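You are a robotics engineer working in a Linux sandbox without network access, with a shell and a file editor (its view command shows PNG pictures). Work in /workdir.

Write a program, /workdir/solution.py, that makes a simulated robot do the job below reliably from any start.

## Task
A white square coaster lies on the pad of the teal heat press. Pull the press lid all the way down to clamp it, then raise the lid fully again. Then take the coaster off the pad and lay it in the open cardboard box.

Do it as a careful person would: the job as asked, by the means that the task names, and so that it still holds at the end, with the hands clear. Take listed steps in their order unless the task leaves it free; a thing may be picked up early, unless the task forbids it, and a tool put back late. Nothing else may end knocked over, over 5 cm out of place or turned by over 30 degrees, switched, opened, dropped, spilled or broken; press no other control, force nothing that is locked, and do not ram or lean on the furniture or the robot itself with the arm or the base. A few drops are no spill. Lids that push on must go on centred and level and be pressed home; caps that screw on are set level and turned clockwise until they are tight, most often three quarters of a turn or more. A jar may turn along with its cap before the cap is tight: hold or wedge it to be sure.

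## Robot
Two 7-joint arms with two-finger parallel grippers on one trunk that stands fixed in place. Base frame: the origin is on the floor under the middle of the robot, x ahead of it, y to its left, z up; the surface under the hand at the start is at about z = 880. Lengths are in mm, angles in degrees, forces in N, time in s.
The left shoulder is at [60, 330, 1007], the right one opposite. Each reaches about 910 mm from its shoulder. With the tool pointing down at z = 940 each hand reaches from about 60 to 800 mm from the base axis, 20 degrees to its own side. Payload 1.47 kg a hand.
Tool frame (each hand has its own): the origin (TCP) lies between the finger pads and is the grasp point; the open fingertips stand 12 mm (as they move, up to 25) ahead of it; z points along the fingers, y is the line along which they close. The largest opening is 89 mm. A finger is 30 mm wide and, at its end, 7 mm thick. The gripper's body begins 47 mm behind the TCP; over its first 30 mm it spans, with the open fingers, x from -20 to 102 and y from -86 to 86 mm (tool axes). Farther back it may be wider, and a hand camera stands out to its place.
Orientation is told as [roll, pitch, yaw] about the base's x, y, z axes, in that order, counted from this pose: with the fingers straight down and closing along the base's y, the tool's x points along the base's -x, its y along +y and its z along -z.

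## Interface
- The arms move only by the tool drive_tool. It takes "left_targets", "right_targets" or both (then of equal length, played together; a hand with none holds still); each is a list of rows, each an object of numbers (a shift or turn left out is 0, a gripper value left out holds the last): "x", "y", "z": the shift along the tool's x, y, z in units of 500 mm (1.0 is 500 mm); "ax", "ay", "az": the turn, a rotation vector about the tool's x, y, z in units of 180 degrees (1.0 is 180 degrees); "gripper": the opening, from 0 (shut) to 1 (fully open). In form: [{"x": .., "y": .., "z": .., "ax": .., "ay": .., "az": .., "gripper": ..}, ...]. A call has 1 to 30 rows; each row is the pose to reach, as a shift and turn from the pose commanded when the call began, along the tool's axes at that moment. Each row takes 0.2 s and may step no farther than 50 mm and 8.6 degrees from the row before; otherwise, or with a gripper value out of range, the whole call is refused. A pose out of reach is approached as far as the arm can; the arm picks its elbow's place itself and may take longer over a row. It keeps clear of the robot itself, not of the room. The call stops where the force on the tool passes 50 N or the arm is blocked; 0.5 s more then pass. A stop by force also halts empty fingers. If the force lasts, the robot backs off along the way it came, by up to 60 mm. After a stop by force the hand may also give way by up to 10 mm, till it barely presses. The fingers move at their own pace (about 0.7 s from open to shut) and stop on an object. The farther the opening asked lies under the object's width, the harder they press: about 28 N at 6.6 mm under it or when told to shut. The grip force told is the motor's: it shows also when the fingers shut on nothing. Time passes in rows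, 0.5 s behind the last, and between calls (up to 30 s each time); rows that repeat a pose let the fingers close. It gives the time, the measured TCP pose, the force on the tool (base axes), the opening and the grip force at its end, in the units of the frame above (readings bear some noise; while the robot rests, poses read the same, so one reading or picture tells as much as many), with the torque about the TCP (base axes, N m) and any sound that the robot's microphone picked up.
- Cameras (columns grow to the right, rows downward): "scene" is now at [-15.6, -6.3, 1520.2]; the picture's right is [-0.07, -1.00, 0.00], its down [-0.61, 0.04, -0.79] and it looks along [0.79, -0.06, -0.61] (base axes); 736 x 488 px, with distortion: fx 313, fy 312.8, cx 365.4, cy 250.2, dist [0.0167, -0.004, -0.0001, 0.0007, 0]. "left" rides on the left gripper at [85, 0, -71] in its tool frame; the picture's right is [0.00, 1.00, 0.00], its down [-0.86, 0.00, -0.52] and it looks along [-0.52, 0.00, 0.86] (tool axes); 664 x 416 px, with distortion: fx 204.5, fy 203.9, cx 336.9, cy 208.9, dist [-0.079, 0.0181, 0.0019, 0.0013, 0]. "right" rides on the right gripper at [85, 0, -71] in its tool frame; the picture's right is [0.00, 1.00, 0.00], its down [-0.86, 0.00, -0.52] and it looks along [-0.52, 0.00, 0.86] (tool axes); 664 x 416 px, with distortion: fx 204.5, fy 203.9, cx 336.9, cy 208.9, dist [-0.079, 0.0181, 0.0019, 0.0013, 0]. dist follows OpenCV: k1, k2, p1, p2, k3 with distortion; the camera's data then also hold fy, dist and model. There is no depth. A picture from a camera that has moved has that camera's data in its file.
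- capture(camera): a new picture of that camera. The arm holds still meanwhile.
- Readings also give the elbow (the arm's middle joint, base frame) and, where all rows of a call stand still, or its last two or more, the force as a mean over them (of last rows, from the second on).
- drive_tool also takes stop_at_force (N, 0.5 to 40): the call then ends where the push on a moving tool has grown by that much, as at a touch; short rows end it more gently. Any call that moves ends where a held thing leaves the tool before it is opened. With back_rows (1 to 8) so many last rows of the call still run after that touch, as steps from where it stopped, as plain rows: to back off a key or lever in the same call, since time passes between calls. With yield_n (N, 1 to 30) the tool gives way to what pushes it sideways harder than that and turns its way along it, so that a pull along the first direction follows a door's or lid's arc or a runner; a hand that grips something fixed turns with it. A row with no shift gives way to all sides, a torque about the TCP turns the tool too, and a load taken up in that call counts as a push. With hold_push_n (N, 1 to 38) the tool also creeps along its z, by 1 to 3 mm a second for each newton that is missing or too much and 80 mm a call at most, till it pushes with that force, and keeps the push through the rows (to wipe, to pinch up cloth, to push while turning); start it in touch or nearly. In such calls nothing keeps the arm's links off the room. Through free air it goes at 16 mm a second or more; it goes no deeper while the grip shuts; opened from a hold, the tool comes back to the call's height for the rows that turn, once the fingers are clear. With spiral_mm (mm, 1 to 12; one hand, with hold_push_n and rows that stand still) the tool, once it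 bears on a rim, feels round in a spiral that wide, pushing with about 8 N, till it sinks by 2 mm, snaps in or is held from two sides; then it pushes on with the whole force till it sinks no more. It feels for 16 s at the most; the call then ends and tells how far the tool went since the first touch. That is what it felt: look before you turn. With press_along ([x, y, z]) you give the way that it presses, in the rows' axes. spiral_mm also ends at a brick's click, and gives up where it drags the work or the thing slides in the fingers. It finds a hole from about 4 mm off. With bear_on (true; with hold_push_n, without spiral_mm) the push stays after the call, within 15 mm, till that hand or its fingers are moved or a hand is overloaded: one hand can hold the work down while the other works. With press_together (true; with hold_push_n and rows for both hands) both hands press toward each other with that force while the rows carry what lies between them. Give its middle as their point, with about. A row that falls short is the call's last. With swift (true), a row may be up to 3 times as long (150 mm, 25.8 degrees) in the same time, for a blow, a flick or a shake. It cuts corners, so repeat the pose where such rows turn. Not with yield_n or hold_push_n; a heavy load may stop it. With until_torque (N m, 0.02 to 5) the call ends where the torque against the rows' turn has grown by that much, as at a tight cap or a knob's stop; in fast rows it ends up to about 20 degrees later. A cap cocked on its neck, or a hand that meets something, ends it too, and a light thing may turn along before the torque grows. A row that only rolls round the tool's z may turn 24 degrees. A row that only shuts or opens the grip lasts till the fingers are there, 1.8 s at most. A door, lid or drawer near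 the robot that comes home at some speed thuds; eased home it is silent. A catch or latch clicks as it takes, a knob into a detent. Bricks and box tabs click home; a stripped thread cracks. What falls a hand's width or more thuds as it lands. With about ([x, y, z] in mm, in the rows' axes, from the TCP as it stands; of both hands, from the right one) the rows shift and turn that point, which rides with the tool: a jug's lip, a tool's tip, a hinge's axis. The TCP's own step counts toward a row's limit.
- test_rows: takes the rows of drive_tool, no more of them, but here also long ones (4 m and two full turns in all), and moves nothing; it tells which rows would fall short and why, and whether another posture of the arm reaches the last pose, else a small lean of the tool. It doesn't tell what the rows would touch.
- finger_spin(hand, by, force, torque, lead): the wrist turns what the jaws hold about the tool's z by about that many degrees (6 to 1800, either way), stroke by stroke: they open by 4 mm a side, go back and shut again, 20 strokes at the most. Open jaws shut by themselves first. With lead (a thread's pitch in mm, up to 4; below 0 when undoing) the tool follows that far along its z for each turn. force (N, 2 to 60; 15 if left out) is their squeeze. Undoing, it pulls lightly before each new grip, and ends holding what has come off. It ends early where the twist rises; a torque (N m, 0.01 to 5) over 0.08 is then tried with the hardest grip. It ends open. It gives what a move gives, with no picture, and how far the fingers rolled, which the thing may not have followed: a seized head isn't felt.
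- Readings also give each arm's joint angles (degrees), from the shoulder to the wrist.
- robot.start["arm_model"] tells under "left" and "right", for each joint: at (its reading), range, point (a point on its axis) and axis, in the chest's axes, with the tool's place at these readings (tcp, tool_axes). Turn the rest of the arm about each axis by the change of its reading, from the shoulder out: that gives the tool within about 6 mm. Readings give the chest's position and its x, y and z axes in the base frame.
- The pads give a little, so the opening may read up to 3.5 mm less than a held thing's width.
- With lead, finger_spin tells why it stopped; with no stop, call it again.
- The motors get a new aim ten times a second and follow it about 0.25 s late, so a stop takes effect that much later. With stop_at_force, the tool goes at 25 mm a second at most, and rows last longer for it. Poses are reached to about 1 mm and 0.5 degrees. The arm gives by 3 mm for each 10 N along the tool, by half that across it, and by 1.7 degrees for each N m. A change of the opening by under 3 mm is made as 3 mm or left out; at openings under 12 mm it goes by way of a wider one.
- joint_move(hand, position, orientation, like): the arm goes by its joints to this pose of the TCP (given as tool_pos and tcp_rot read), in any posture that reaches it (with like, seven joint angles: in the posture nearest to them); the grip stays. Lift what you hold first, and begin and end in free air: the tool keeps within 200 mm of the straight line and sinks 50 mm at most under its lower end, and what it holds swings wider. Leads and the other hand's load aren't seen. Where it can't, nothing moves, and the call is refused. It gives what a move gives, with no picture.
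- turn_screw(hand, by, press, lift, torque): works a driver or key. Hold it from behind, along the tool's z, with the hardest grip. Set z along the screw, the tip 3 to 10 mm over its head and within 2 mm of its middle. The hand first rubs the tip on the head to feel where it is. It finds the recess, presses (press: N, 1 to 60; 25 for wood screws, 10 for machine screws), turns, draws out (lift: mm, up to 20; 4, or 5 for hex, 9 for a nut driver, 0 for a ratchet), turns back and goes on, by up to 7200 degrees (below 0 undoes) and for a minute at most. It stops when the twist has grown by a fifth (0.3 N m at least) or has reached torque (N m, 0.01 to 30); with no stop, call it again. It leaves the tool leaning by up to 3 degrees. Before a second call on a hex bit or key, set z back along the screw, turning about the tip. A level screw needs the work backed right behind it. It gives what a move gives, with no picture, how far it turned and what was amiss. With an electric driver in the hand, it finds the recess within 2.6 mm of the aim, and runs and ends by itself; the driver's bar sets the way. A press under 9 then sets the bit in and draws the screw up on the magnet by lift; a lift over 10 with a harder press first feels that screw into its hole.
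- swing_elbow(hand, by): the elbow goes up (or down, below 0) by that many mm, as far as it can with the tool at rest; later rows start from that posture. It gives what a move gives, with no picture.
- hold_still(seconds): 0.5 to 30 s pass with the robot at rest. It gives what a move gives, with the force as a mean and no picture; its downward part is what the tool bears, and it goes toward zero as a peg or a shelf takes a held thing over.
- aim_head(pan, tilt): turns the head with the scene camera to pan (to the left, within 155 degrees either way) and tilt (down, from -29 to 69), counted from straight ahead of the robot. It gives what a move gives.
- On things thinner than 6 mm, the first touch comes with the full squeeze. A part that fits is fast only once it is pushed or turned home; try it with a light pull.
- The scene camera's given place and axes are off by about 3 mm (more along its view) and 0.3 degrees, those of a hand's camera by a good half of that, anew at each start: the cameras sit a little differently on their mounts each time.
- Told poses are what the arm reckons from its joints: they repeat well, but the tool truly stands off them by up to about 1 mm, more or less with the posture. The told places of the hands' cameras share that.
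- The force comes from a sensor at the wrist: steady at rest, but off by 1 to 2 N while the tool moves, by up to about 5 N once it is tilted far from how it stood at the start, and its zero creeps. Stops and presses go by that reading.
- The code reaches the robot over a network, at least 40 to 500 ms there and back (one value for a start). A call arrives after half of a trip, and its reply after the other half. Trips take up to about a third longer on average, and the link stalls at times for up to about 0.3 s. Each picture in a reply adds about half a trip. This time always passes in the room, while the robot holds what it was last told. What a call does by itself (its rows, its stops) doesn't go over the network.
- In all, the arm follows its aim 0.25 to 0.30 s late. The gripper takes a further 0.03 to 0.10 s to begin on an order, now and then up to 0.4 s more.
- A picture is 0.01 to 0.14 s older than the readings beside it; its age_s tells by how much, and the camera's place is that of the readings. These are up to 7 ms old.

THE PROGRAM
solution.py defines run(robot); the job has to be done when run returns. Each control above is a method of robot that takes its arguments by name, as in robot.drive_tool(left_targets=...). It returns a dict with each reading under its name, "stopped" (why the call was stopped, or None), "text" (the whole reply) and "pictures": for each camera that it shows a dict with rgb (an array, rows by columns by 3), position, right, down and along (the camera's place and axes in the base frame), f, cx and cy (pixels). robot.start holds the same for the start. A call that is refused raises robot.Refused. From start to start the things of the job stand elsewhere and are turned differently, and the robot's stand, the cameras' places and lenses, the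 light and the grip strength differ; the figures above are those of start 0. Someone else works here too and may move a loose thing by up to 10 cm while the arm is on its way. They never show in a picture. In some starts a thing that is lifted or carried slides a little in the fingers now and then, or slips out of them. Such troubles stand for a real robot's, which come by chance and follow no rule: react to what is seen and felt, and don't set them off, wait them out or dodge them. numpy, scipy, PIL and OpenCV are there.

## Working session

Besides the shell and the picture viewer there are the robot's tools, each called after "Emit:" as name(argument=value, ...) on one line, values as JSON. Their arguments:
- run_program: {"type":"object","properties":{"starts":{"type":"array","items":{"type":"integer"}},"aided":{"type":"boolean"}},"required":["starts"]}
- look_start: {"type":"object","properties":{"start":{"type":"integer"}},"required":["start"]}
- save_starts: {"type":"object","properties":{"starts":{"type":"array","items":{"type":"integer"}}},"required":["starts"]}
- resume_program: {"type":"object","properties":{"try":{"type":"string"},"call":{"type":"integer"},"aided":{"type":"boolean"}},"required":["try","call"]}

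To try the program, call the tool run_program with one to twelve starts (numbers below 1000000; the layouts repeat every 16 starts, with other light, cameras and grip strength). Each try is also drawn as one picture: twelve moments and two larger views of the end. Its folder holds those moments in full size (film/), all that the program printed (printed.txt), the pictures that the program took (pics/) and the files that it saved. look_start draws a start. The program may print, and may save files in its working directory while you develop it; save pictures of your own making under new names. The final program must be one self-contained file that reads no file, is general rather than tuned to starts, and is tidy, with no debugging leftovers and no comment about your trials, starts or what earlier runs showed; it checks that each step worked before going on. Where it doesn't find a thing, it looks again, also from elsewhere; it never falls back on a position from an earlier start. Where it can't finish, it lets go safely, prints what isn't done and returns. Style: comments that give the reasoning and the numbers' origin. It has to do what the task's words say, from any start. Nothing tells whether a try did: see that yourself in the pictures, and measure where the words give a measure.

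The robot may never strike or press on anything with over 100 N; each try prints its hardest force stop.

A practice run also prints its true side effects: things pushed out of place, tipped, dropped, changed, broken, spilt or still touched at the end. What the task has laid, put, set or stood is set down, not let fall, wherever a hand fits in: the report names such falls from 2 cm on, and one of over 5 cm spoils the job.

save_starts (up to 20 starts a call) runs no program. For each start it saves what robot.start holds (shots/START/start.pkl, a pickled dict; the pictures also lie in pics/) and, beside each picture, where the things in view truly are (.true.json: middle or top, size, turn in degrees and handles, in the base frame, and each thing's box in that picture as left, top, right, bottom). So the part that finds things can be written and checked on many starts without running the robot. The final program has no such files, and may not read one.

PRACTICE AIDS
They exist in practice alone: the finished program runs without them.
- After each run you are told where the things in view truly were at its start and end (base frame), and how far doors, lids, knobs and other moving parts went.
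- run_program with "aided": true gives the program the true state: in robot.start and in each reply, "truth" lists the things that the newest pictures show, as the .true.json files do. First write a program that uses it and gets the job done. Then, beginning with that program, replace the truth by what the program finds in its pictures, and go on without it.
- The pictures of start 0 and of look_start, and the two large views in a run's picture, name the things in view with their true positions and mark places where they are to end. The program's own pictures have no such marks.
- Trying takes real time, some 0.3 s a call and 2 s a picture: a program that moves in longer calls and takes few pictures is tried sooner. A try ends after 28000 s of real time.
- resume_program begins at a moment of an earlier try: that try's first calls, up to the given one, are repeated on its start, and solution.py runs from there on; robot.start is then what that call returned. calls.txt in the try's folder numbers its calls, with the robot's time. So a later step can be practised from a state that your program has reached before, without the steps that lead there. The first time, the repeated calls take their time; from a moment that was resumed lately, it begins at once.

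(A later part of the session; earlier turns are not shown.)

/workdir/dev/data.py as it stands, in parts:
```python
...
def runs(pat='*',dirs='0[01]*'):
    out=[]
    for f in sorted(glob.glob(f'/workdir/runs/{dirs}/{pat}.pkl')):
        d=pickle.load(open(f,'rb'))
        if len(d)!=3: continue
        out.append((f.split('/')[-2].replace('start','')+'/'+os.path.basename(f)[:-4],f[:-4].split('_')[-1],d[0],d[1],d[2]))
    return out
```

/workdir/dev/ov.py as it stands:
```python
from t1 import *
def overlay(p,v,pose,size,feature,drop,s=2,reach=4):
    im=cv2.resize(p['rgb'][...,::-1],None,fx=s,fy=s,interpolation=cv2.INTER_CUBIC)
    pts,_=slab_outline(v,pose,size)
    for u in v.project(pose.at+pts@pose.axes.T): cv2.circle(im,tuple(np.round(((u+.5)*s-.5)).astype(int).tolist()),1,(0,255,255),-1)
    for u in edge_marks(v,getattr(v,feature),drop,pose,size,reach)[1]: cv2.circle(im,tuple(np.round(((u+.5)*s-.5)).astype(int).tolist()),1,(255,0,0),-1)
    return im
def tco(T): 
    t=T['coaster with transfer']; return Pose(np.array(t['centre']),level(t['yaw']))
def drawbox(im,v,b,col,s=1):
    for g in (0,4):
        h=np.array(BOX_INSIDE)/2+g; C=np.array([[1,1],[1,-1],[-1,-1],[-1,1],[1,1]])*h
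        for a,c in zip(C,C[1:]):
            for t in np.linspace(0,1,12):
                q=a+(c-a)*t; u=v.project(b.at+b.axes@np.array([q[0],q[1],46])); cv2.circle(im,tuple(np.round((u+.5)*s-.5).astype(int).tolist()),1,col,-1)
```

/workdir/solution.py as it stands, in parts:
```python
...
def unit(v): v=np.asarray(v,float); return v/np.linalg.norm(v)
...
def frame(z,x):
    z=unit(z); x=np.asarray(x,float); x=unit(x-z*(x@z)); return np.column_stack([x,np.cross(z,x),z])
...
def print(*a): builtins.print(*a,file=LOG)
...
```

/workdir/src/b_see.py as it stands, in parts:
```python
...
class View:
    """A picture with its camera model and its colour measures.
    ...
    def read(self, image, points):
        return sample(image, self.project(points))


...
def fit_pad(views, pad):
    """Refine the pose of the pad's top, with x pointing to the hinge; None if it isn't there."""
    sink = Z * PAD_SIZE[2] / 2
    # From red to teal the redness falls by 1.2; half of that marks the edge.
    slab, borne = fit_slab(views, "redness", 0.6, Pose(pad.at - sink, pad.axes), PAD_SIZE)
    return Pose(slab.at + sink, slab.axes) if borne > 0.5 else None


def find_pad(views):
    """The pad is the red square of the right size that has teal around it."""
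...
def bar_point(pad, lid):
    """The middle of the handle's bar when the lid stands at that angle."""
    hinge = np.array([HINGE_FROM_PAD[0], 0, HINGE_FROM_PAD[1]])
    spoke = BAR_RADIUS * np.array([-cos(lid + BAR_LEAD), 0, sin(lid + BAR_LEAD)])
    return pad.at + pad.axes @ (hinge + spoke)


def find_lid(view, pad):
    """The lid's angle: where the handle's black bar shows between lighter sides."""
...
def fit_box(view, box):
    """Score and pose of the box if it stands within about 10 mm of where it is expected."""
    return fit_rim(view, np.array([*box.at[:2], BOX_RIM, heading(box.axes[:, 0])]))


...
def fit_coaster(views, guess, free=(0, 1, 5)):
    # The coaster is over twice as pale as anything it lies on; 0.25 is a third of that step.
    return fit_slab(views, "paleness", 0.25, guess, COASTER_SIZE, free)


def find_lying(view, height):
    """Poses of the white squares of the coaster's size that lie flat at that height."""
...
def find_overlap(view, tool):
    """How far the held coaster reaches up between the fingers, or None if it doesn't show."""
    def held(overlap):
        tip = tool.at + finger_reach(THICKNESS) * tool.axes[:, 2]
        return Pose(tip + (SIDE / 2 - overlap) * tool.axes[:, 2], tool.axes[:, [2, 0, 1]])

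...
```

```bash
cd /workdir; cat > src/c_move.py <<'E'
# ---------------------------------------------------------------- moving

Waypoint = namedtuple("Waypoint", "at axes gap", defaults=(None,))
FULL_GAP = 89.0
TIP_THICKNESS = 7.0


def finger_reach(gap):
    """How far the tips stand ahead of the TCP: 25 mm shut and 12 mm open, on 62 mm links."""
    return 25 + np.sqrt(62 ** 2 - (gap / 2 - 6) ** 2) - 62


def slant(yaw, pitch):
    """Tool axes for fingers that point along a heading and `pitch` degrees down.

    One finger is above the other and the camera is on the left, where it stays
    off the work and sees the fingers from the side.
    """
    return level(yaw) @ np.array([[0, sin(pitch), cos(pitch)],
                                  [1, 0, 0],
                                  [0, cos(pitch), -sin(pitch)]])


def tip_at(point, axes, gap):
    """The waypoint that puts the lower finger's inner tip edge on a point."""
    return Waypoint(point - finger_reach(gap) * axes[:, 2] + gap / 2 * axes[:, 1], axes, gap)


def heel_at(point, axes, gap=0.0):
    """The same for that finger's outer tip edge, the lowest part of a slanted hand."""
    return tip_at(point + TIP_THICKNESS * axes[:, 1], axes, gap)


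def prop(foot, yaw, tilt, pitch, overlap, gap):
    """The waypoint that props up the coaster's near edge on the lower finger.

    The coaster stands on its far edge at `foot`, `tilt` degrees from level, and
    its near edge lies `overlap` up from the finger's tip.
    """
    axes = slant(yaw, pitch)
    edge = foot + SIDE * level(yaw) @ [-cos(tilt), 0, sin(tilt)]
    return tip_at(edge + overlap * axes[:, 2], axes, gap)


def gripping(waypoint):
    """The same place, with the grip left as it is."""
    return waypoint._replace(gap=None)


class Hand:
    """One arm, driven to poses in the base frame."""

    def __init__(self, robot, name):
        self.robot, self.name = robot, name
        self.reply = robot.start
        self.clicked = False

    def reading(self, key):
        return np.asarray(self.reply[f"{self.name}_{key}"], float)

    @property
    def pose(self):
        turn = Rotation.from_euler("xyz", self.reading("tcp_rot"), degrees=True).as_matrix()
        return Pose(self.reading("tool_pos"), turn * [-1, 1, -1])

    @property
    def gap(self):
        return float(self.reading("finger_gap"))

    def look(self):
        return View(self.robot.capture(camera=self.name)["pictures"][self.name])

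    def play(self, rows, **options):
        self.reply = self.robot.drive_tool(**{f"{self.name}_targets": rows}, **options)
        self.clicked |= "click" in self.reply["text"]

    def drive(self, *waypoints, step=40.0, **options):
        """Go straight through the waypoints. Gives why the arm stopped early, or None."""
        poses = []
        at, axes = self.pose
        for waypoint in waypoints:
            turn = Rotation.from_matrix(axes.T @ waypoint.axes).as_rotvec()
            # A row may step 50 mm and 8.6 degrees; stay somewhat under both.
            count = int(np.ceil(max(np.linalg.norm(waypoint.at - at) / step,
                                    np.degrees(np.linalg.norm(turn)) / 7.5, 1)))
            poses += [Waypoint(at + (waypoint.at - at) * share,
                               axes @ Rotation.from_rotvec(turn * share).as_matrix(), waypoint.gap)
                      for share in np.arange(1, count + 1) / count]
            at, axes = waypoint.at, waypoint.axes
        for first in range(0, len(poses), 30):
            self.play([self.row(pose) for pose in poses[first:first + 30]], **options)
            if self.reply["stopped"]:
                return self.reply["stopped"]
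        return None

    def row(self, waypoint):
        at, axes = self.pose
        shift = (waypoint.at - at) @ axes / 500
        turn = Rotation.from_matrix(axes.T @ waypoint.axes).as_rotvec() / np.pi
        row = dict(zip(("x", "y", "z", "ax", "ay", "az"), map(float, (*shift, *turn))))
        if waypoint.gap is not None:
            row["gripper"] = float(waypoint.gap) / FULL_GAP
        return row

    def move(self, *waypoints, **options):
        """Drive, and insist on getting there."""
        stopped = self.drive(*waypoints, **options)
        # Rows are told from the commanded pose, which is up to 0.5 degrees off the
        # measured one: some 5 mm at the end of a long way.
        if stopped or np.linalg.norm(self.pose.at - waypoints[-1].at) > 12:
            raise Trouble(f"the {self.name} hand fell short of its goal ({stopped or 'out of reach'})")

    def shifted(self, shift, gap=None):
        return Waypoint(self.pose.at + shift, self.pose.axes, gap)

    def touch_down(self, farthest):
        """Sink till something is felt; 3 N is just over the sensor's error in motion."""
        stopped = self.drive(self.shifted(-farthest * Z), step=2.5, stop_at_force=3)
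        if not stopped or "force" not in stopped:
            raise Trouble(f"the {self.name} hand felt no surface where one was expected")

    def grip(self, gap):
        self.play([{"gripper": gap / FULL_GAP}])

    def tip(self, gap):
        """Where the lower finger's inner tip edge is, at that opening."""
        at, axes = self.pose
        return at + finger_reach(gap) * axes[:, 2] - gap / 2 * axes[:, 1]

    def heel_height(self, gap=0.0):
        return self.tip(gap)[2] - TIP_THICKNESS * self.pose.axes[2, 1]


E
cat > src/d_job.py <<'E'
# ---------------------------------------------------------------- the lid

class Lid:
    """Works the press lid with the left hand, which grips the middle of the bar."""

    # The hand points 25 degrees down at the open lid and 45 at the shut one, which
    # keeps the wrist within reach and off the press. It turns on the round bar.
    PITCH_OPEN, PITCH_SHUT = 25.0, 45.0
    GAP = 46.0           # 12 mm of room on either side of the bar
    SHORT = 3.0          # the TCP stays that far short of the bar's middle
    STIFFNESS = 15.0     # N for each degree that the hand is told past a stop, as measured
    NUDGE = 0.6          # degrees a step near a stop, so that the force grows by 9 N at most

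    def __init__(self, hand, pad):
        self.hand, self.pad = hand, pad
        self.home = hand.pose
        # The jaws fit the bar either way up. Take the roll that turns the last
        # joint toward the middle of its range.
        self.roll = [-1, -1, 1] if hand.reading("joint angles")[6] < 0 else [1, 1, 1]
        self.tare = np.zeros(3)
        self.near = False

    def grasp_pose(self, angle, back=0.0):
        pitch = np.interp(angle, (0, LID_OPEN), (self.PITCH_SHUT, self.PITCH_OPEN))
        axes = slant(heading(self.pad.axes[:, 0]), pitch) * self.roll
        return Waypoint(bar_point(self.pad, angle) - (self.SHORT + back) * axes[:, 2], axes, self.GAP)

    def inspect(self, angle):
        """Look at the handle from in front of it. Gives the lid's angle and the view."""
        for back in (80, 110, 140):
            self.hand.move(self.grasp_pose(angle, back))
            view = self.hand.look()
            self.pad = fit_pad([view], self.pad) or self.pad
            seen = find_lid(view, self.pad)
            if seen is not None:
                return seen, view
        raise Trouble("the lid's handle was not found")

    def take(self, angle):
        self.hand.move(self.grasp_pose(angle, 40))
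        self.near = True
        self.hand.move(self.grasp_pose(angle), step=5, stop_at_force=15)
        self.tare = self.hand.reading("contact_force")
        self.hand.grip(0)
        if abs(self.hand.gap - BAR_THICKNESS) > 5:
            raise Trouble("the fingers did not close on the handle")

    def let_go(self):
        if self.near:
            self.hand.grip(self.GAP)
            self.hand.move(self.hand.shifted(-80 * self.hand.pose.axes[:, 2]))
            self.near = False

    @property
    def hinge(self):
        return self.pad.at + self.pad.axes @ [HINGE_FROM_PAD[0], 0, HINGE_FROM_PAD[1]]

    @property
    def angle(self):
        """The lid's angle, by where the gripping hand is."""
        at, axes = self.hand.pose
        behind, _, above = (at + self.SHORT * axes[:, 2] - self.hinge) @ self.pad.axes
        return np.degrees(np.arctan2(above, -behind)) - BAR_LEAD

    def load(self):
        """The lid's push on the hand: its part along the opening way, and the rest."""
        force = self.hand.reading("contact_force") - self.tare
        opening = unit(np.cross(self.pad.axes[:, 1], self.hand.pose.at - self.hinge))
        return force @ opening, force - (force @ opening) * opening

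    def swing(self, by):
        """Carry the bar round the hinge by that many degrees from where it is."""
        at, axes = self.hand.pose
        # What pushes across the arc comes from error in the hinge's place. Give way
        # to it at the arm's own stiffness across the tool, 1.5 mm for 10 N.
        relief = 0.15 * self.load()[1]
        follow = (self.PITCH_OPEN - self.PITCH_SHUT) / LID_OPEN
        count = int(np.ceil(abs(by) / 4))
        path = []
        for turn in np.arange(1, count + 1) / count * np.radians(by):
            lid, hand = (Rotation.from_rotvec(self.pad.axes[:, 1] * turn * share).as_matrix()
                         for share in (1, follow))
            path.append(Waypoint(self.hinge + lid @ (at - self.hinge) + relief, hand @ axes))
        stopped = self.hand.drive(*path)
        if stopped or abs(self.hand.gap - BAR_THICKNESS) > 5:
            raise Trouble(f"the lid could not be swung on ({stopped or 'the handle was lost'})")

    def swing_to(self, goal):
        """Swing in stages short enough for errors to stay under a millimetre in each."""
        for stages in range(int(np.ceil(abs(goal - self.angle) / 16)), 0, -1):
            self.swing((goal - self.angle) / stages)

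    def clamp(self):
        """Pull the gripped lid down till its catch has clicked and it bears on the pad."""
        self.hand.clicked = False
        self.swing_to(2.5)
        for _ in range(16):
            # Without a click go on to 36 N; the next nudge would near the 50 N stop.
            if self.load()[0] > (14 if self.hand.clicked else 36):
                break
            self.swing(-self.NUDGE)
        # The hinge's place is good to some 5 mm, which is one degree at the bar.
        if self.angle > 2 or self.load()[0] < 14:
            raise Trouble(f"the lid was not felt to shut; it stands at {self.angle:.0f} degrees")

    def open_fully(self):
        """Raise the gripped lid till its stop is felt, then take the strain off."""
        self.swing_to(LID_OPEN - 5)
        running = max(-self.load()[0], 8.0)        # the hinge's friction, about 10 N
        for _ in range(18):
            if -self.load()[0] > running + 8:
                break
            self.swing(self.NUDGE)
        else:
            raise Trouble("the lid's upper stop was not felt")
        self.swing(self.load()[0] / self.STIFFNESS)

    def park(self):
        """Shut the hand and take it up and aside, clear of the other arm's way to the pad."""
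        self.let_go()
        aside = np.array([300, self.pad.at[1] + 230, PAD_TOP + 375])
        self.hand.move(Waypoint(aside, self.home.axes, 0))


# ---------------------------------------------------------------- the coaster

class Carrier:
    """Moves the coaster with the right hand."""

    DRAG_PITCH = 55.0    # steep enough to press, flat enough to stay under the raised lid
    SCOOP_PITCH = 35.0   # the flattest at which the hand clears the press's base
    STAND_PITCH = 72.0   # the wrist then keeps 50 mm from the raised lid
    LAY_PITCH = 78.0     # the lower finger then fits between coaster and box wall
    # Seen from the pad's middle, the coaster is slid to overhang the front edge by 30 mm,
    # a little to the right and turned by 10 degrees, so that the wrist clears the left arm.
    LEDGE, LEDGE_YAW = np.array([-82.0, -40.0, THICKNESS / 2]), 10.0
    DEEP = 52.0          # overlap for carrying; the palm is 72 mm behind the tips
    # Laying it flat: tilt, overlap, gap, and the foot's distance from the far wall. The
    # jaws open just ahead of the tilt, so that the upper finger never pins the coaster.
    RECLINE = ((72, 35, 18, 12), (60, 30, 24, 8), (45, 27, 34, 4),
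               (30, 24, 44, 2), (20, 20, 52, 1.5), (12, 15, 56, 1))
    FOOT_ROOM = 14.0     # from the far wall at touch-down, for the upper finger

    def __init__(self, hand, head, pad):
        self.hand, self.head, self.pad = hand, head, pad
        self.overlap = None

    @property
    def pad_yaw(self):
        return heading(self.pad.axes[:, 0])

    @property
    def holding(self):
        return 2 < self.hand.gap < 7 and self.hand.reading("grasp_force") > 5

    def on_pad(self, coaster):
        """The coaster's middle and turn, in the pad's frame."""
        return ((coaster.at - self.pad.at) @ self.pad.axes,
                nearest_side(heading(coaster.axes[:, 0]) - self.pad_yaw))

    def approach(self):
        """Come to the front of the press from the right, under the lid's handle."""
        self.hand.move(heel_at(self.pad.at + self.pad.axes @ [-125, -150, 154],
                               slant(self.pad_yaw, self.DRAG_PITCH)))

    def view_pad(self, spot):
        """Look at a spot on the pad from close by; gives the coaster if it lies on the pad."""
        for offset in ([-45, 0, 70], [-75, -40, 110]):
            self.hand.move(heel_at(spot + self.pad.axes @ offset, slant(self.pad_yaw, self.DRAG_PITCH)))
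            view = self.hand.look()
            # With both taken from one picture, the camera's error drops out of the overhang.
            self.pad = fit_pad([view], self.pad) or self.pad
            for coaster in find_lying(view, PAD_TOP):
                if np.abs(self.on_pad(coaster)[0][:2]).max() < PAD_SIZE[0] / 2:
                    return coaster
        return None

    def still_there(self, coaster):
        """A last look before touching, since others work here too."""
        now, borne = fit_coaster([self.hand.look()], coaster)
        return borne > 0.4 and np.linalg.norm(now.at - coaster.at) < 5

    def slide(self, coaster, goal):
        """Drag and twist the lying coaster to a pose under the shut fingertips."""
        twist = nearest_side(heading(goal.axes[:, 0]) - heading(coaster.axes[:, 0]))
        # The right arm turns freely to the left of straight ahead, so twist on that side.
        first = self.pad_yaw + max(0, -twist)
        axes = slant(first, self.DRAG_PITCH)
        # Press 5 mm beyond the middle, or the coaster would tip once it overhangs.
        spot = coaster.at + 5 * level(first)[:, 0] + Z * THICKNESS / 2
        self.hand.move(heel_at(spot + 25 * Z, axes), heel_at(spot + 8 * Z, axes))
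        if self.still_there(coaster):
            self.hand.touch_down(18)
            end = goal.at + 5 * level(first + twist)[:, 0]
            end[2] = self.hand.heel_height()
            # 4 N on the rubber tips is enough to take the coaster along.
            self.hand.move(gripping(heel_at(end, slant(first + twist, self.DRAG_PITCH))),
                           step=10, hold_push_n=4, press_along=(-Z @ axes).tolist())
        self.hand.move(self.hand.shifted(20 * Z))

    def overhangs(self, coaster):
        """Whether the finger can get 20 mm under the near edge without meeting the pad."""
        (behind, aside, _), yaw = self.on_pad(coaster)
        overhang = SIDE / 2 * cos(yaw) - behind - PAD_SIZE[0] / 2
        return (overhang > 23 + 15 * abs(sin(yaw)) and behind > 8 - PAD_SIZE[0] / 2
                and abs(aside - self.LEDGE[1]) < 20 and abs(yaw - self.LEDGE_YAW) < 7)

    def scoop(self, coaster):
        """Pinch the overhanging edge and stand the coaster up on its far edge."""
        hand, pitch, gap = self.hand, self.SCOOP_PITCH, 20.0
        yaw = nearest_side(heading(coaster.axes[:, 0]), self.pad_yaw)
        ahead, axes = level(yaw)[:, 0], slant(yaw, pitch)
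        edge = coaster.at - ahead * SIDE / 2 - Z * THICKNESS / 2
        front = edge - 15 * ahead
        hand.move(heel_at(front + 25 * Z, axes, gap), heel_at(front - 4 * Z, axes, gap))
        if not self.still_there(coaster):
            return False
        # There are just 12 mm under the coaster, so feel for the base and keep 1 mm over it.
        hand.touch_down(18)
        front[2] = hand.heel_height(gap) + 1
        if abs(front[2] - BASE_TOP) > 5:
            return False
        overlap = (edge[2] - front[2] - TIP_THICKNESS * cos(pitch)) / sin(pitch)
        # Push the coaster on by 5 mm, more than the camera's error, so that its edge
        # surely rests on the finger.
        foot = edge + (SIDE + 5) * ahead
        hand.move(heel_at(front, axes, gap), prop(foot, yaw, 0, pitch, overlap, gap),
                  step=5, stop_at_force=10)
        hand.grip(0)
        # The jaws bite at an angle, about 11 mm apart, and close as the coaster comes
        # into line with them. The bite shoves it on by 2 mm.
        bite = hand.gap
        if not 6 < bite < 16:
            return False
        foot += 2 * ahead
        hand.move(*[gripping(prop(foot, yaw, tilt, pitch, overlap,
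                                  np.interp(tilt, (0, pitch), (bite, THICKNESS))))
                    for tilt in np.linspace(0, pitch, 7)[1:]])
        if not self.holding:
            return False
        hand.move(*[gripping(prop(foot + Z, yaw, tilt, tilt, overlap, THICKNESS))
                    for tilt in np.linspace(pitch, self.STAND_PITCH, 7)[1:]])
        return self.holding

    def stand_on(self, height, farthest):
        """Lower the held coaster onto its edge; the hand's height then tells the overlap."""
        self.hand.touch_down(farthest)
        steepness = -self.hand.pose.axes[2, 2]
        self.overlap = SIDE - (self.hand.tip(THICKNESS)[2] - height) / steepness

    def lift(self):
        """Take a deep grip on the standing coaster, lift it, and see that the grip has held."""
        hand = self.hand
        for _ in range(4):
            self.stand_on(PAD_TOP, 45)
            along = hand.pose.axes[:, 2]
            # The coaster leans on the lower finger while the jaws slide down it.
            hand.grip(12)
            hand.move(hand.shifted((self.DEEP - self.overlap) * along), step=6)
            hand.grip(0)
            if not self.holding:
                return False
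            hand.move(hand.shifted(-30 * along), step=15)
            self.overlap = self.DEEP
            if not self.check_grip():
                return False
            # The scene camera judges the overlap to within 10 mm.
            if self.overlap > self.DEEP - 14:
                break
        return True

    def check_grip(self):
        """Whether the coaster is still held; notes how far it has slid in the fingers."""
        if self.holding:
            seen = find_overlap(self.head.look(), self.hand.pose)
            if seen is not None:
                self.overlap = min(seen, self.DEEP)
        return self.holding

    def pick_from_pad(self, spot):
        """Take the coaster from the pad. False if it doesn't lie there, or no longer."""
        ledge = None
        for _ in range(8):
            coaster = self.view_pad(spot)
            if coaster is None:
                return False
            if not self.overhangs(coaster):
                ledge = Pose(self.pad.at + self.pad.axes @ self.LEDGE, level(self.pad_yaw + self.LEDGE_YAW))
                self.slide(coaster, ledge)
                spot = self.hand.tip(0) * [1, 1, 0] + Z * PAD_TOP
            elif self.scoop(coaster) and self.lift():
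                return True
            else:
                self.withdraw()
                spot = coaster.at
        raise Trouble("the coaster could not be gripped")

    def withdraw(self):
        """Open a little and draw back along the fingers, which leaves alone what is between them."""
        if self.hand.gap < 20:
            self.hand.grip(20)
        self.hand.move(self.hand.shifted(-40 * self.hand.pose.axes[:, 2] + 10 * Z), step=10)

    def held_over(self, foot, yaw):
        """The waypoint that has the held coaster's lower edge at `foot`."""
        return gripping(prop(foot, yaw, self.LAY_PITCH, self.LAY_PITCH, self.overlap, THICKNESS))

    def far_wall(self, box):
        """The foot of the box's wall that is farthest ahead, and the heading toward it."""
        long_yaw = heading(box.axes[:, 0])
        yaw = nearest_side(long_yaw)
        depth = BOX_INSIDE[0] if abs(cos(yaw - long_yaw)) > 0.5 else BOX_INSIDE[1]
        return box.at + level(yaw)[:, 0] * depth / 2, yaw

    def hover(self, box, height):
        wall, yaw = self.far_wall(box)
        self.hand.move(self.held_over(wall - self.FOOT_ROOM * level(yaw)[:, 0] + height * Z, yaw), step=30)

    def carry_to(self, box):
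        """Bring the coaster to just over the box's rim. Gives the box as seen from there."""
        # Go sideways first: the straight way to the box may lead through the raised lid.
        self.hand.move(Waypoint(self.hand.pose.at + self.pad.axes @ [-30, -150, 0],
                                slant(self.pad_yaw, self.LAY_PITCH)), step=30)
        rim = BOX_RIM - BOX_FLOOR
        for _ in range(5):
            self.hover(box, rim + 45)
            view = self.hand.look()
            from_afar = self.head.find_box(box, view)
            score, close = fit_box(view, from_afar)
            moved = np.linalg.norm(from_afar.at - box.at) > 25
            box = close if score > 0.35 else from_afar
            if moved:
                continue
            self.check_grip()
            self.hover(box, rim + 15)
            # The box may have been moved meanwhile; the same camera tells that to a few mm.
            if np.linalg.norm(self.head.find_box(from_afar, view).at - from_afar.at) < 6:
                return box
        raise Trouble("the box did not stay where it was seen")

    def lay_down(self, wall, yaw):
        """Stand the held coaster before a wall and lower it flat on the near finger."""
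        hand, ahead = self.hand, level(yaw)[:, 0]
        self.stand_on(wall[2], hand.tip(THICKNESS)[2] - wall[2] - 20)
        # Met sooner than the coaster's length allows, it was not the floor.
        if not 5 < self.overlap < self.DEEP + 12:
            raise Trouble("the coaster met something above the floor")
        hand.move(prop(wall - self.FOOT_ROOM * ahead, yaw, self.LAY_PITCH, self.LAY_PITCH, self.overlap, 16))
        hand.move(*[prop(wall - room * ahead, yaw, tilt, self.LAY_PITCH, overlap, gap)
                    for tilt, overlap, gap, room in self.RECLINE], step=6)
        # Its edge is now 20 mm up and slides down the finger as that draws back.
        hand.move(hand.shifted(-12 * ahead), step=3)
        hand.move(hand.shifted(120 * Z), step=25)

    def lies_in(self, box):
        """Whether the coaster is seen flat on the box's floor."""
        for look in (self.hand.look, self.head.look):
            for coaster in find_lying(look(), BOX_FLOOR):
                middle = (coaster.at - box.at) @ box.axes
                # Its middle can't come nearer to a wall than half its side; allow for errors.
                if (np.abs(middle[:2]) < (np.array(BOX_INSIDE) - SIDE) / 2 + 15).all():
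                    return True
        return False


# ---------------------------------------------------------------- the job

class Head:
    """The scene camera."""

    # Pan and tilt to search from; the camera sees about 100 degrees across.
    AIMS = ((0, 45), (30, 45), (-30, 45), (0, 62))

    def __init__(self, robot):
        self.robot = robot

    def look(self):
        return View(self.robot.capture(camera="scene")["pictures"]["scene"])

    def views(self):
        """Pictures for a search: as the head stands, then turned elsewhere."""
        yield self.look()
        for pan, tilt in self.AIMS:
            self.robot.aim_head(pan=pan, tilt=tilt)
            yield self.look()

    def find_box(self, last, *other_views):
        """The box, by this camera or else another. Rims score over 0.45, other lines under."""
        for view in self.views():
            for source in (view, *other_views):
                score, box = find_box(source, last)
                if score > 0.45:
                    return box
            other_views = ()
        raise Trouble("the box was not found")


class Job:
    def __init__(self, robot):
        self.robot = robot
        self.head = Head(robot)
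        self.left, self.right = Hand(robot, "left"), Hand(robot, "right")
        self.lid = self.carrier = None
        self.to_do = ["clamp the lid", "raise the lid", "lay the coaster in the box"]

    def find_press(self):
        views = [View(picture) for picture in self.robot.start["pictures"].values()]
        pad = find_pad(views)
        if pad is None:
            pad = next(filter(None, (find_pad([view]) for view in self.head.views())), None)
        if pad is None:
            raise Trouble("the heat press was not found")
        return pad

    def work_lid(self):
        lid = self.lid
        angle, view = lid.inspect(LID_OPEN)
        lid.take(angle)
        lid.clamp()
        self.to_do.remove("clamp the lid")
        lid.open_fully()
        lid.let_go()
        # The bar is judged to about a degree.
        if lid.inspect(LID_OPEN)[0] < LID_OPEN - 2.5:
            raise Trouble("the lid did not stay up")
        self.to_do.remove("raise the lid")
        lid.park()

    def move_coaster(self):
        carrier = self.carrier = Carrier(self.right, self.head, self.lid.pad)
        box = self.head.find_box(None, self.right.look())
        carrier.approach()
        if not carrier.pick_from_pad(carrier.pad.at):
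            raise Trouble("the coaster is not on the pad")
        box = carrier.carry_to(box)
        carrier.lay_down(*carrier.far_wall(box))
        if not carrier.lies_in(box):
            raise Trouble("the coaster is not seen flat in the box")
        self.to_do.remove("lay the coaster in the box")

    def run(self):
        self.lid = Lid(self.left, self.find_press())
        self.work_lid()
        self.move_coaster()


def run(robot):
    job = Job(robot)
    try:
        job.run()
        print("Done: the lid was clamped and raised, and the coaster lies in the box.")
    except (Trouble, robot.Refused) as trouble:
        print(f"Not done: {', '.join(job.to_do)}. Reason: {trouble}.")
E
cat > dev/trace.py <<'E'


# ======== development tracing (not part of the final program)
import pickle as _pk, inspect as _ins, traceback as _tb
_LOG=open('log.txt','w',buffering=1)
def _say(*a): print(*a,file=_LOG)
class _Spy:
    def __init__(s,r): s._r=r; s.n=0; s.T={t['name']:t for t in r.start.get('truth',[])}; s.start=r.start; s.Refused=r.Refused
    def __getattr__(s,k):
        f=getattr(s._r,k)
        def call(**kw):
            fr=[x.function for x in _ins.stack(0)[1:7] if x.function not in('play','drive','move','look','call','<genexpr>','run','_run','<module>')]
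            L=f(**kw); s.n+=1; tag=f"{s.n:3d} {'<'.join(fr[:2]):26s} t={L.get('time_s')}"
            for t in L.get('truth',[]): s.T[t['name']]=t
            if k=='drive_tool':
                h='left' if 'left_targets' in kw else 'right'
                extra=[l[:70] for l in L['text'].split('\n') if not l.startswith(('left_','right_','chest','head','time_s','stops so','hardest',h+' joints allow','stopped'))]
                _say(tag,h[0],L[h+'_tool_pos'],[round(a) for a in L[h+'_tcp_rot']],'F',L[h+'_contact_force'],'gap',L[h+'_finger_gap'],'STOP '+L['stopped'][-60:] if L['stopped'] else '',extra or '')
            elif k=='capture':
                c=kw['camera']; t={x['name']:x for x in L.get('truth',[])}; co=t.get('coaster with transfer'); o=''
                if co:
                    o=f"co {co['centre']} y{co['yaw']} t{co['tilt']}"
                    if 2<L['right_finger_gap']<7:
                        R=Rotation.from_euler('xyz',L['right_tcp_rot'],degrees=True).as_matrix()*[-1,1,-1]; o+=' ov %.0f'%(72.4-(np.array(co['centre'])-L['right_tool_pos'])@R[:,2])
                if 'mailer' in t and fr[0] in('views','carry_to','lies_in'): o+=f" box {t['mailer']['top'][:2]} {t['mailer']['yaw']}"
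                if 'heat press lid' in t and fr[0]=='inspect': o+=f" lid {t['heat press lid']['now']}"
                _say(tag,'LOOK',c,o)
                _pk.dump((L['pictures'][c],{a:b for a,b in L.items() if a not in('pictures','truth')},dict(s.T)),open(f'{s.n:03d}{fr[0]}_{c}.pkl','wb'))
            else: _say(tag,k,kw)
            return L
        return call
def _fmt(x):
    if isinstance(x,Pose): return f"({x.at.round(1).tolist()} y{heading(x.axes[:,0]):.1f} t{np.degrees(np.arccos(min(1,abs(x.axes[2,2])))):.0f})"
    if isinstance(x,(tuple,list)): return '['+' '.join(map(_fmt,x))+']'
    return f'{x:.2f}' if isinstance(x,(float,np.floating)) else '' if isinstance(x,View) else str(x)
def _watch(o,n):
    f=o[n] if isinstance(o,dict) else getattr(o,n)
    def w(*a,**k):
        r=f(*a,**k); _say('        =',n,_fmt(r)); return r
    o.__setitem__(n,w) if isinstance(o,dict) else setattr(o,n,w)
for _n in('fit_pad','find_lid','find_box','fit_box','find_overlap','find_leaning','fit_coaster'): _watch(globals(),_n)
class Trouble(Exception):
    def __init__(s,*a): super().__init__(*a); _say('  TROUBLE',*a)
_run=run
def run(robot): _run(_Spy(robot))
E
cat > dev/build.sh <<'E'
#!/bin/bash
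cd /workdir; cat src/a_head.py src/b_see.py src/c_move.py src/d_job.py > solution.py
[ "$1" != final ] && cat dev/trace.py $@ >> solution.py
python3 -m py_compile solution.py && wc -l solution.py
E
chmod +x dev/build.sh; dev/build.sh; cd dev; python3 - <<'E'
from ov import *
for k in('above_right','front_right'):
    R=[fit_coaster([View(p)],Pose(tco(T).at+[2,-2,0],tco(T).axes)) for n,c,p,r,T in runs(k)]
    print(k,np.round(sorted(r[1] for r in R)[:6],2))
E
```

```text
1045 solution.py
above_right [0.54 0.55 0.56 0.72 0.73 0.73]
front_right [0.57 0.73 0.74 0.74 0.75 0.76]
```

Emit:
run_program(starts=[47,53], aided=true)

```text
start 47: the program crashed; ended at 4 s after 2 calls; force stops 0; side effects: none; picture: runs/012_start47/film.png
truly, at the start (base frame, mm): heat press lid middle [615.0, 220.0, 1148.0], turned to 65.0 degrees (shut 0.0, open 65.0); coaster with transfer middle [540.0, 220.0, 957.0], turned 0.0 degrees; mailer top [405.0, -72.0, 884.0], turned -168.0 degrees; badge press lever middle [424.0, 605.0, 1183.0], turned to -0.0 degrees (shut 0.0, open 70.0); heat press  switch middle [338.0, 330.0, 913.0], turned to -0.0 degrees (shut 0.0, open 38.0); sticker pouch middle [300.0, -320.0, 882.0], turned -91.0 degrees; heat press middle [550.0, 220.0, 945.0], turned -90.0 degrees; sticker pouch middle [300.0, -450.0, 882.0], turned -86.0 degrees; impulse sealer bar middle [608.0, -390.0, 997.0], turned to -0.0 degrees (shut 0.0, open 18.0); impulse sealer timer knob middle [461.0, -500.0, 909.0], turned to 0.0 degrees (shut 0.0, open 270.0); badge press upper die middle [430.0, 650.0, 1008.0], slid to -0.0 (shut 0.0, open 46.0); impulse sealer middle [570.0, -400.0, 922.0], turned -90.0 degrees; heat press plug middle [821.0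, 220.0, 1150.0], turned -90.0 degrees; open mailer box middle [405.0, -72.0, 905.0], turned -168.0 degrees
truly, at the end (base frame, mm): heat press lid middle [615.0, 220.0, 1148.0], turned to 65.0 degrees (shut 0.0, open 65.0); coaster with transfer middle [540.0, 220.0, 957.0], turned 0.0 degrees; mailer top [405.0, -72.0, 884.0], turned -168.0 degrees; heat press plug middle [821.0, 220.0, 1150.0], turned -90.0 degrees; sticker pouch middle [300.0, -320.0, 882.0], turned -91.0 degrees; sticker pouch middle [300.0, -450.0, 882.0], turned -86.0 degrees; impulse sealer bar middle [608.0, -390.0, 997.0], turned to -0.0 degrees (shut 0.0, open 18.0); impulse sealer timer knob middle [461.0, -500.0, 909.0], turned to 0.0 degrees (shut 0.0, open 270.0); impulse sealer middle [570.0, -400.0, 922.0], turned -90.0 degrees; heat press middle [550.0, 220.0, 945.0], turned -90.0 degrees; badge press lever middle [424.0, 605.0, 1183.0], turned to -0.0 degrees (shut 0.0, open 70.0); open mailer box middle [405.0, -72.0, 905.0], turned -168.0 degrees; heat press cord middle [808.0, 220.0, 1001.0]
truly, parts that move: heat press lid turns from 0 (shut) to 65 (open) degrees: 65 at the start, 65 to 65 on the way, 65 at the end; badge press lever turns from 0 (shut) to 70 (open) degrees: -0 at the start, -0 to -0 on the way, -0 at the end; heat press  switch turns from 0 (shut) to 38 (open) degrees: -0 at the start, -0 to -0 on the way, -0 at the end; impulse sealer bar turns from 0 (shut) to 18 (open) degrees: -0 at the start, -0 to -0 on the way, -0 at the end; impulse sealer timer knob turns from 0 (shut) to 270 (open) degrees: 0 at the start, 0 to 0 on the way, 0 at the end; badge press upper die slides from 0 (shut) to 46 (open) mm: -0 at the start, -0 to -0 on the way, -0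 at the end
Traceback (most recent call last):
  File "solution.py", line 1045, in run
    def run(robot): _run(_Spy(robot))
                    ~~~~^^^^^^^^^^^^^
  File "solution.py", line 997, in run
    job.run()
    ~~~~~~~^^
  File "solution.py", line 990, in run
    self.work_lid()
    ~~~~~~~~~~~~~^^
  File "solution.py", line 964, in work_lid
    angle, view = lid.inspect(LID_OPEN)
                  ~~~~~~~~~~~^^^^^^^^^^
  File "solution.py", line 579, in inspect
    view = self.hand.look()
  File "solution.py", line 485, in look
    return View(self.robot.capture(camera=self.name)["pictures"][self.name])
                ~~~~~~~~~~~~~~~~~~^^^^^^^^^^^^^^^^^^
  File "solution.py", line 1023, in call
    if 2<L['right_finger_gap']<7:
         ~^^^^^^^^^^^^^^^^^^^^
KeyError: 'right_finger_gap'

start 53: the program crashed; ended at 4 s after 2 calls; force stops 0; side effects: none; picture: runs/012_start53/film.png
truly, at the start (base frame, mm): heat press lid middle [615.0, 220.0, 1148.0], turned to 65.0 degrees (shut 0.0, open 65.0); coaster with transfer middle [540.0, 220.0, 957.0], turned 0.0 degrees; mailer top [272.0, -40.0, 884.0], turned -92.0 degrees; badge press lever middle [424.0, 605.0, 1183.0], turned to -0.0 degrees (shut 0.0, open 70.0); heat press  switch middle [338.0, 330.0, 913.0], turned to -0.0 degrees (shut 0.0, open 38.0); sticker pouch middle [300.0, -320.0, 882.0], turned -91.0 degrees; heat press middle [550.0, 220.0, 945.0], turned -90.0 degrees; sticker pouch middle [300.0, -450.0, 882.0], turned -86.0 degrees; impulse sealer bar middle [608.0, -390.0, 997.0], turned to -0.0 degrees (shut 0.0, open 18.0); impulse sealer timer knob middle [461.0, -500.0, 909.0], turned to 0.0 degrees (shut 0.0, open 270.0); badge press upper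 die middle [430.0, 650.0, 1008.0], slid to -0.0 (shut 0.0, open 46.0); impulse sealer middle [570.0, -400.0, 922.0], turned -90.0 degrees; heat press plug middle [821.0, 220.0, 1150.0], turned -90.0 degrees; open mailer box middle [272.0, -40.0, 905.0], turned -92.0 degrees
truly, at the end (base frame, mm): heat press lid middle [615.0, 220.0, 1148.0], turned to 65.0 degrees (shut 0.0, open 65.0); coaster with transfer middle [540.0, 220.0, 957.0], turned 0.0 degrees; mailer top [272.0, -40.0, 884.0], turned -92.0 degrees; heat press plug middle [821.0, 220.0, 1150.0], turned -90.0 degrees; sticker pouch middle [300.0, -320.0, 882.0], turned -91.0 degrees; sticker pouch middle [300.0, -450.0, 882.0], turned -86.0 degrees; impulse sealer bar middle [608.0, -390.0, 997.0], turned to -0.0 degrees (shut 0.0, open 18.0); impulse sealer timer knob middle [461.0, -500.0, 909.0], turned to 0.0 degrees (shut 0.0, open 270.0); impulse sealer middle [570.0, -400.0, 922.0], turned -90.0 degrees; heat press middle [550.0, 220.0, 945.0], turned -90.0 degrees; badge press lever middle [424.0, 605.0, 1183.0], turned to -0.0 degrees (shut 0.0, open 70.0); heat press cord middle [808.0, 220.0, 1001.0]; open mailer box middle [272.0, -40.0, 905.0], turned -92.0 degrees
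truly, parts that move: heat press lid turns from 0 (shut) to 65 (open) degrees: 65 at the start, 65 to 65 on the way, 65 at the end; badge press lever turns from 0 (shut) to 70 (open) degrees: -0 at the start, -0 to -0 on the way, -0 at the end; heat press  switch turns from 0 (shut) to 38 (open) degrees: -0 at the start, -0 to -0 on the way, -0 at the end; impulse sealer bar turns from 0 (shut) to 18 (open) degrees: -0 at the start, -0 to -0 on the way, -0 at the end; impulse sealer timer knob turns from 0 (shut) to 270 (open) degrees: 0 at the start, 0 to 0 on the way, 0 at the end; badge press upper die slides from 0 (shut) to 46 (open) mm: -0 at the start, -0 to -0 on the way, -0 at the end
Traceback (most recent call last):
  File "solution.py", line 1045, in run
    def run(robot): _run(_Spy(robot))
                    ~~~~^^^^^^^^^^^^^
  File "solution.py", line 997, in run
    job.run()
    ~~~~~~~^^
  File "solution.py", line 990, in run
    self.work_lid()
    ~~~~~~~~~~~~~^^
  File "solution.py", line 964, in work_lid
    angle, view = lid.inspect(LID_OPEN)
                  ~~~~~~~~~~~^^^^^^^^^^
  File "solution.py", line 579, in inspect
    view = self.hand.look()
  File "solution.py", line 485, in look
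    return View(self.robot.capture(camera=self.name)["pictures"][self.name])
                ~~~~~~~~~~~~~~~~~~^^^^^^^^^^^^^^^^^^
  File "solution.py", line 1023, in call
    if 2<L['right_finger_gap']<7:
         ~^^^^^^^^^^^^^^^^^^^^
KeyError: 'right_finger_gap'
```

```bash
cd /workdir; python3 - <<'E'
s=open('dev/trace.py').read()
s=s.replace("s.Refused=r.Refused","s.Refused=r.Refused; s.L=r.start")
s=s.replace("""            if k=='drive_tool':
""","""            if 'right_finger_gap' in L: s.L=L
            if k=='drive_tool':
""").replace("2<L['right_finger_gap']<7","2<s.L['right_finger_gap']<7").replace("L['right_tcp_rot']","s.L['right_tcp_rot']").replace("-L['right_tool_pos']","-s.L['right_tool_pos']").replace("for a,b in L.items()","for a,b in s.L.items()").replace("t={L.get('time_s')}","t={L.get('time_s','')}")
open('dev/trace.py','w').write(s)
E
dev/build.sh
```

```text
1046 solution.py
```

Emit:
run_program(starts=[53], aided=true)

```text
start 53: the program ran to its end; ended at 93 s after 69 calls; force stops 0; side effects: none; picture: runs/013_start53/film.png
truly, at the start (base frame, mm): heat press lid middle [615.0, 220.0, 1148.0], turned to 65.0 degrees (shut 0.0, open 65.0); coaster with transfer middle [540.0, 220.0, 957.0], turned 0.0 degrees; mailer top [272.0, -40.0, 884.0], turned -92.0 degrees; badge press lever middle [424.0, 605.0, 1183.0], turned to -0.0 degrees (shut 0.0, open 70.0); heat press  switch middle [338.0, 330.0, 913.0], turned to -0.0 degrees (shut 0.0, open 38.0); sticker pouch middle [300.0, -320.0, 882.0], turned -91.0 degrees; heat press middle [550.0, 220.0, 945.0], turned -90.0 degrees; sticker pouch middle [300.0, -450.0, 882.0], turned -86.0 degrees; impulse sealer bar middle [608.0, -390.0, 997.0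], turned to -0.0 degrees (shut 0.0, open 18.0); impulse sealer timer knob middle [461.0, -500.0, 909.0], turned to 0.0 degrees (shut 0.0, open 270.0); badge press upper die middle [430.0, 650.0, 1008.0], slid to -0.0 (shut 0.0, open 46.0); impulse sealer middle [570.0, -400.0, 922.0], turned -90.0 degrees; heat press plug middle [821.0, 220.0, 1150.0], turned -90.0 degrees; open mailer box middle [272.0, -40.0, 905.0], turned -92.0 degrees
truly, at the end (base frame, mm): heat press lid middle [615.0, 220.0, 1147.0], turned to 64.8 degrees (shut 0.0, open 65.0); coaster with transfer middle [299.0, -40.0, 886.0], turned -2.0 degrees; mailer top [276.0, -40.0, 884.0], turned -92.0 degrees; open mailer box middle [276.0, -40.0, 905.0], turned -92.0 degrees; badge press lever middle [424.0, 605.0, 1183.0], turned to -0.0 degrees (shut 0.0, open 70.0); sticker pouch middle [300.0, -320.0, 882.0], turned -91.0 degrees; badge press upper die middle [430.0, 650.0, 1008.0], slid to -0.0 (shut 0.0, open 46.0); heat press  switch middle [338.0, 330.0, 913.0], turned to -0.0 degrees (shut 0.0, open 38.0); heat press middle [550.0, 220.0, 945.0], turned -90.0 degrees; sticker pouch middle [300.0, -450.0, 882.0], turned -86.0 degrees
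truly, parts that move: heat press lid turns from 0 (shut) to 65 (open) degrees: 65 at the start, 0.1 to 65 on the way, 64.8 at the end; badge press lever turns from 0 (shut) to 70 (open) degrees: -0 at the start, -0 to -0 on the way, -0 at the end; heat press  switch turns from 0 (shut) to 38 (open) degrees: -0 at the start, -0 to -0 on the way, -0 at the end; impulse sealer bar turns from 0 (shut) to 18 (open) degrees: -0 at the start, -0 to -0 on the way, -0 at the end; impulse sealer timer knob turns from 0 (shut) to 270 (open) degrees: 0 at the start, 0 to 0 on the way, 0 at the end; badge press upper die slides from 0 (shut) to 46 (open) mm: -0 at the start, -0 to -0 on the way, -0 at the end
Done: the lid was clamped and raised, and the coaster lies in the box.
```

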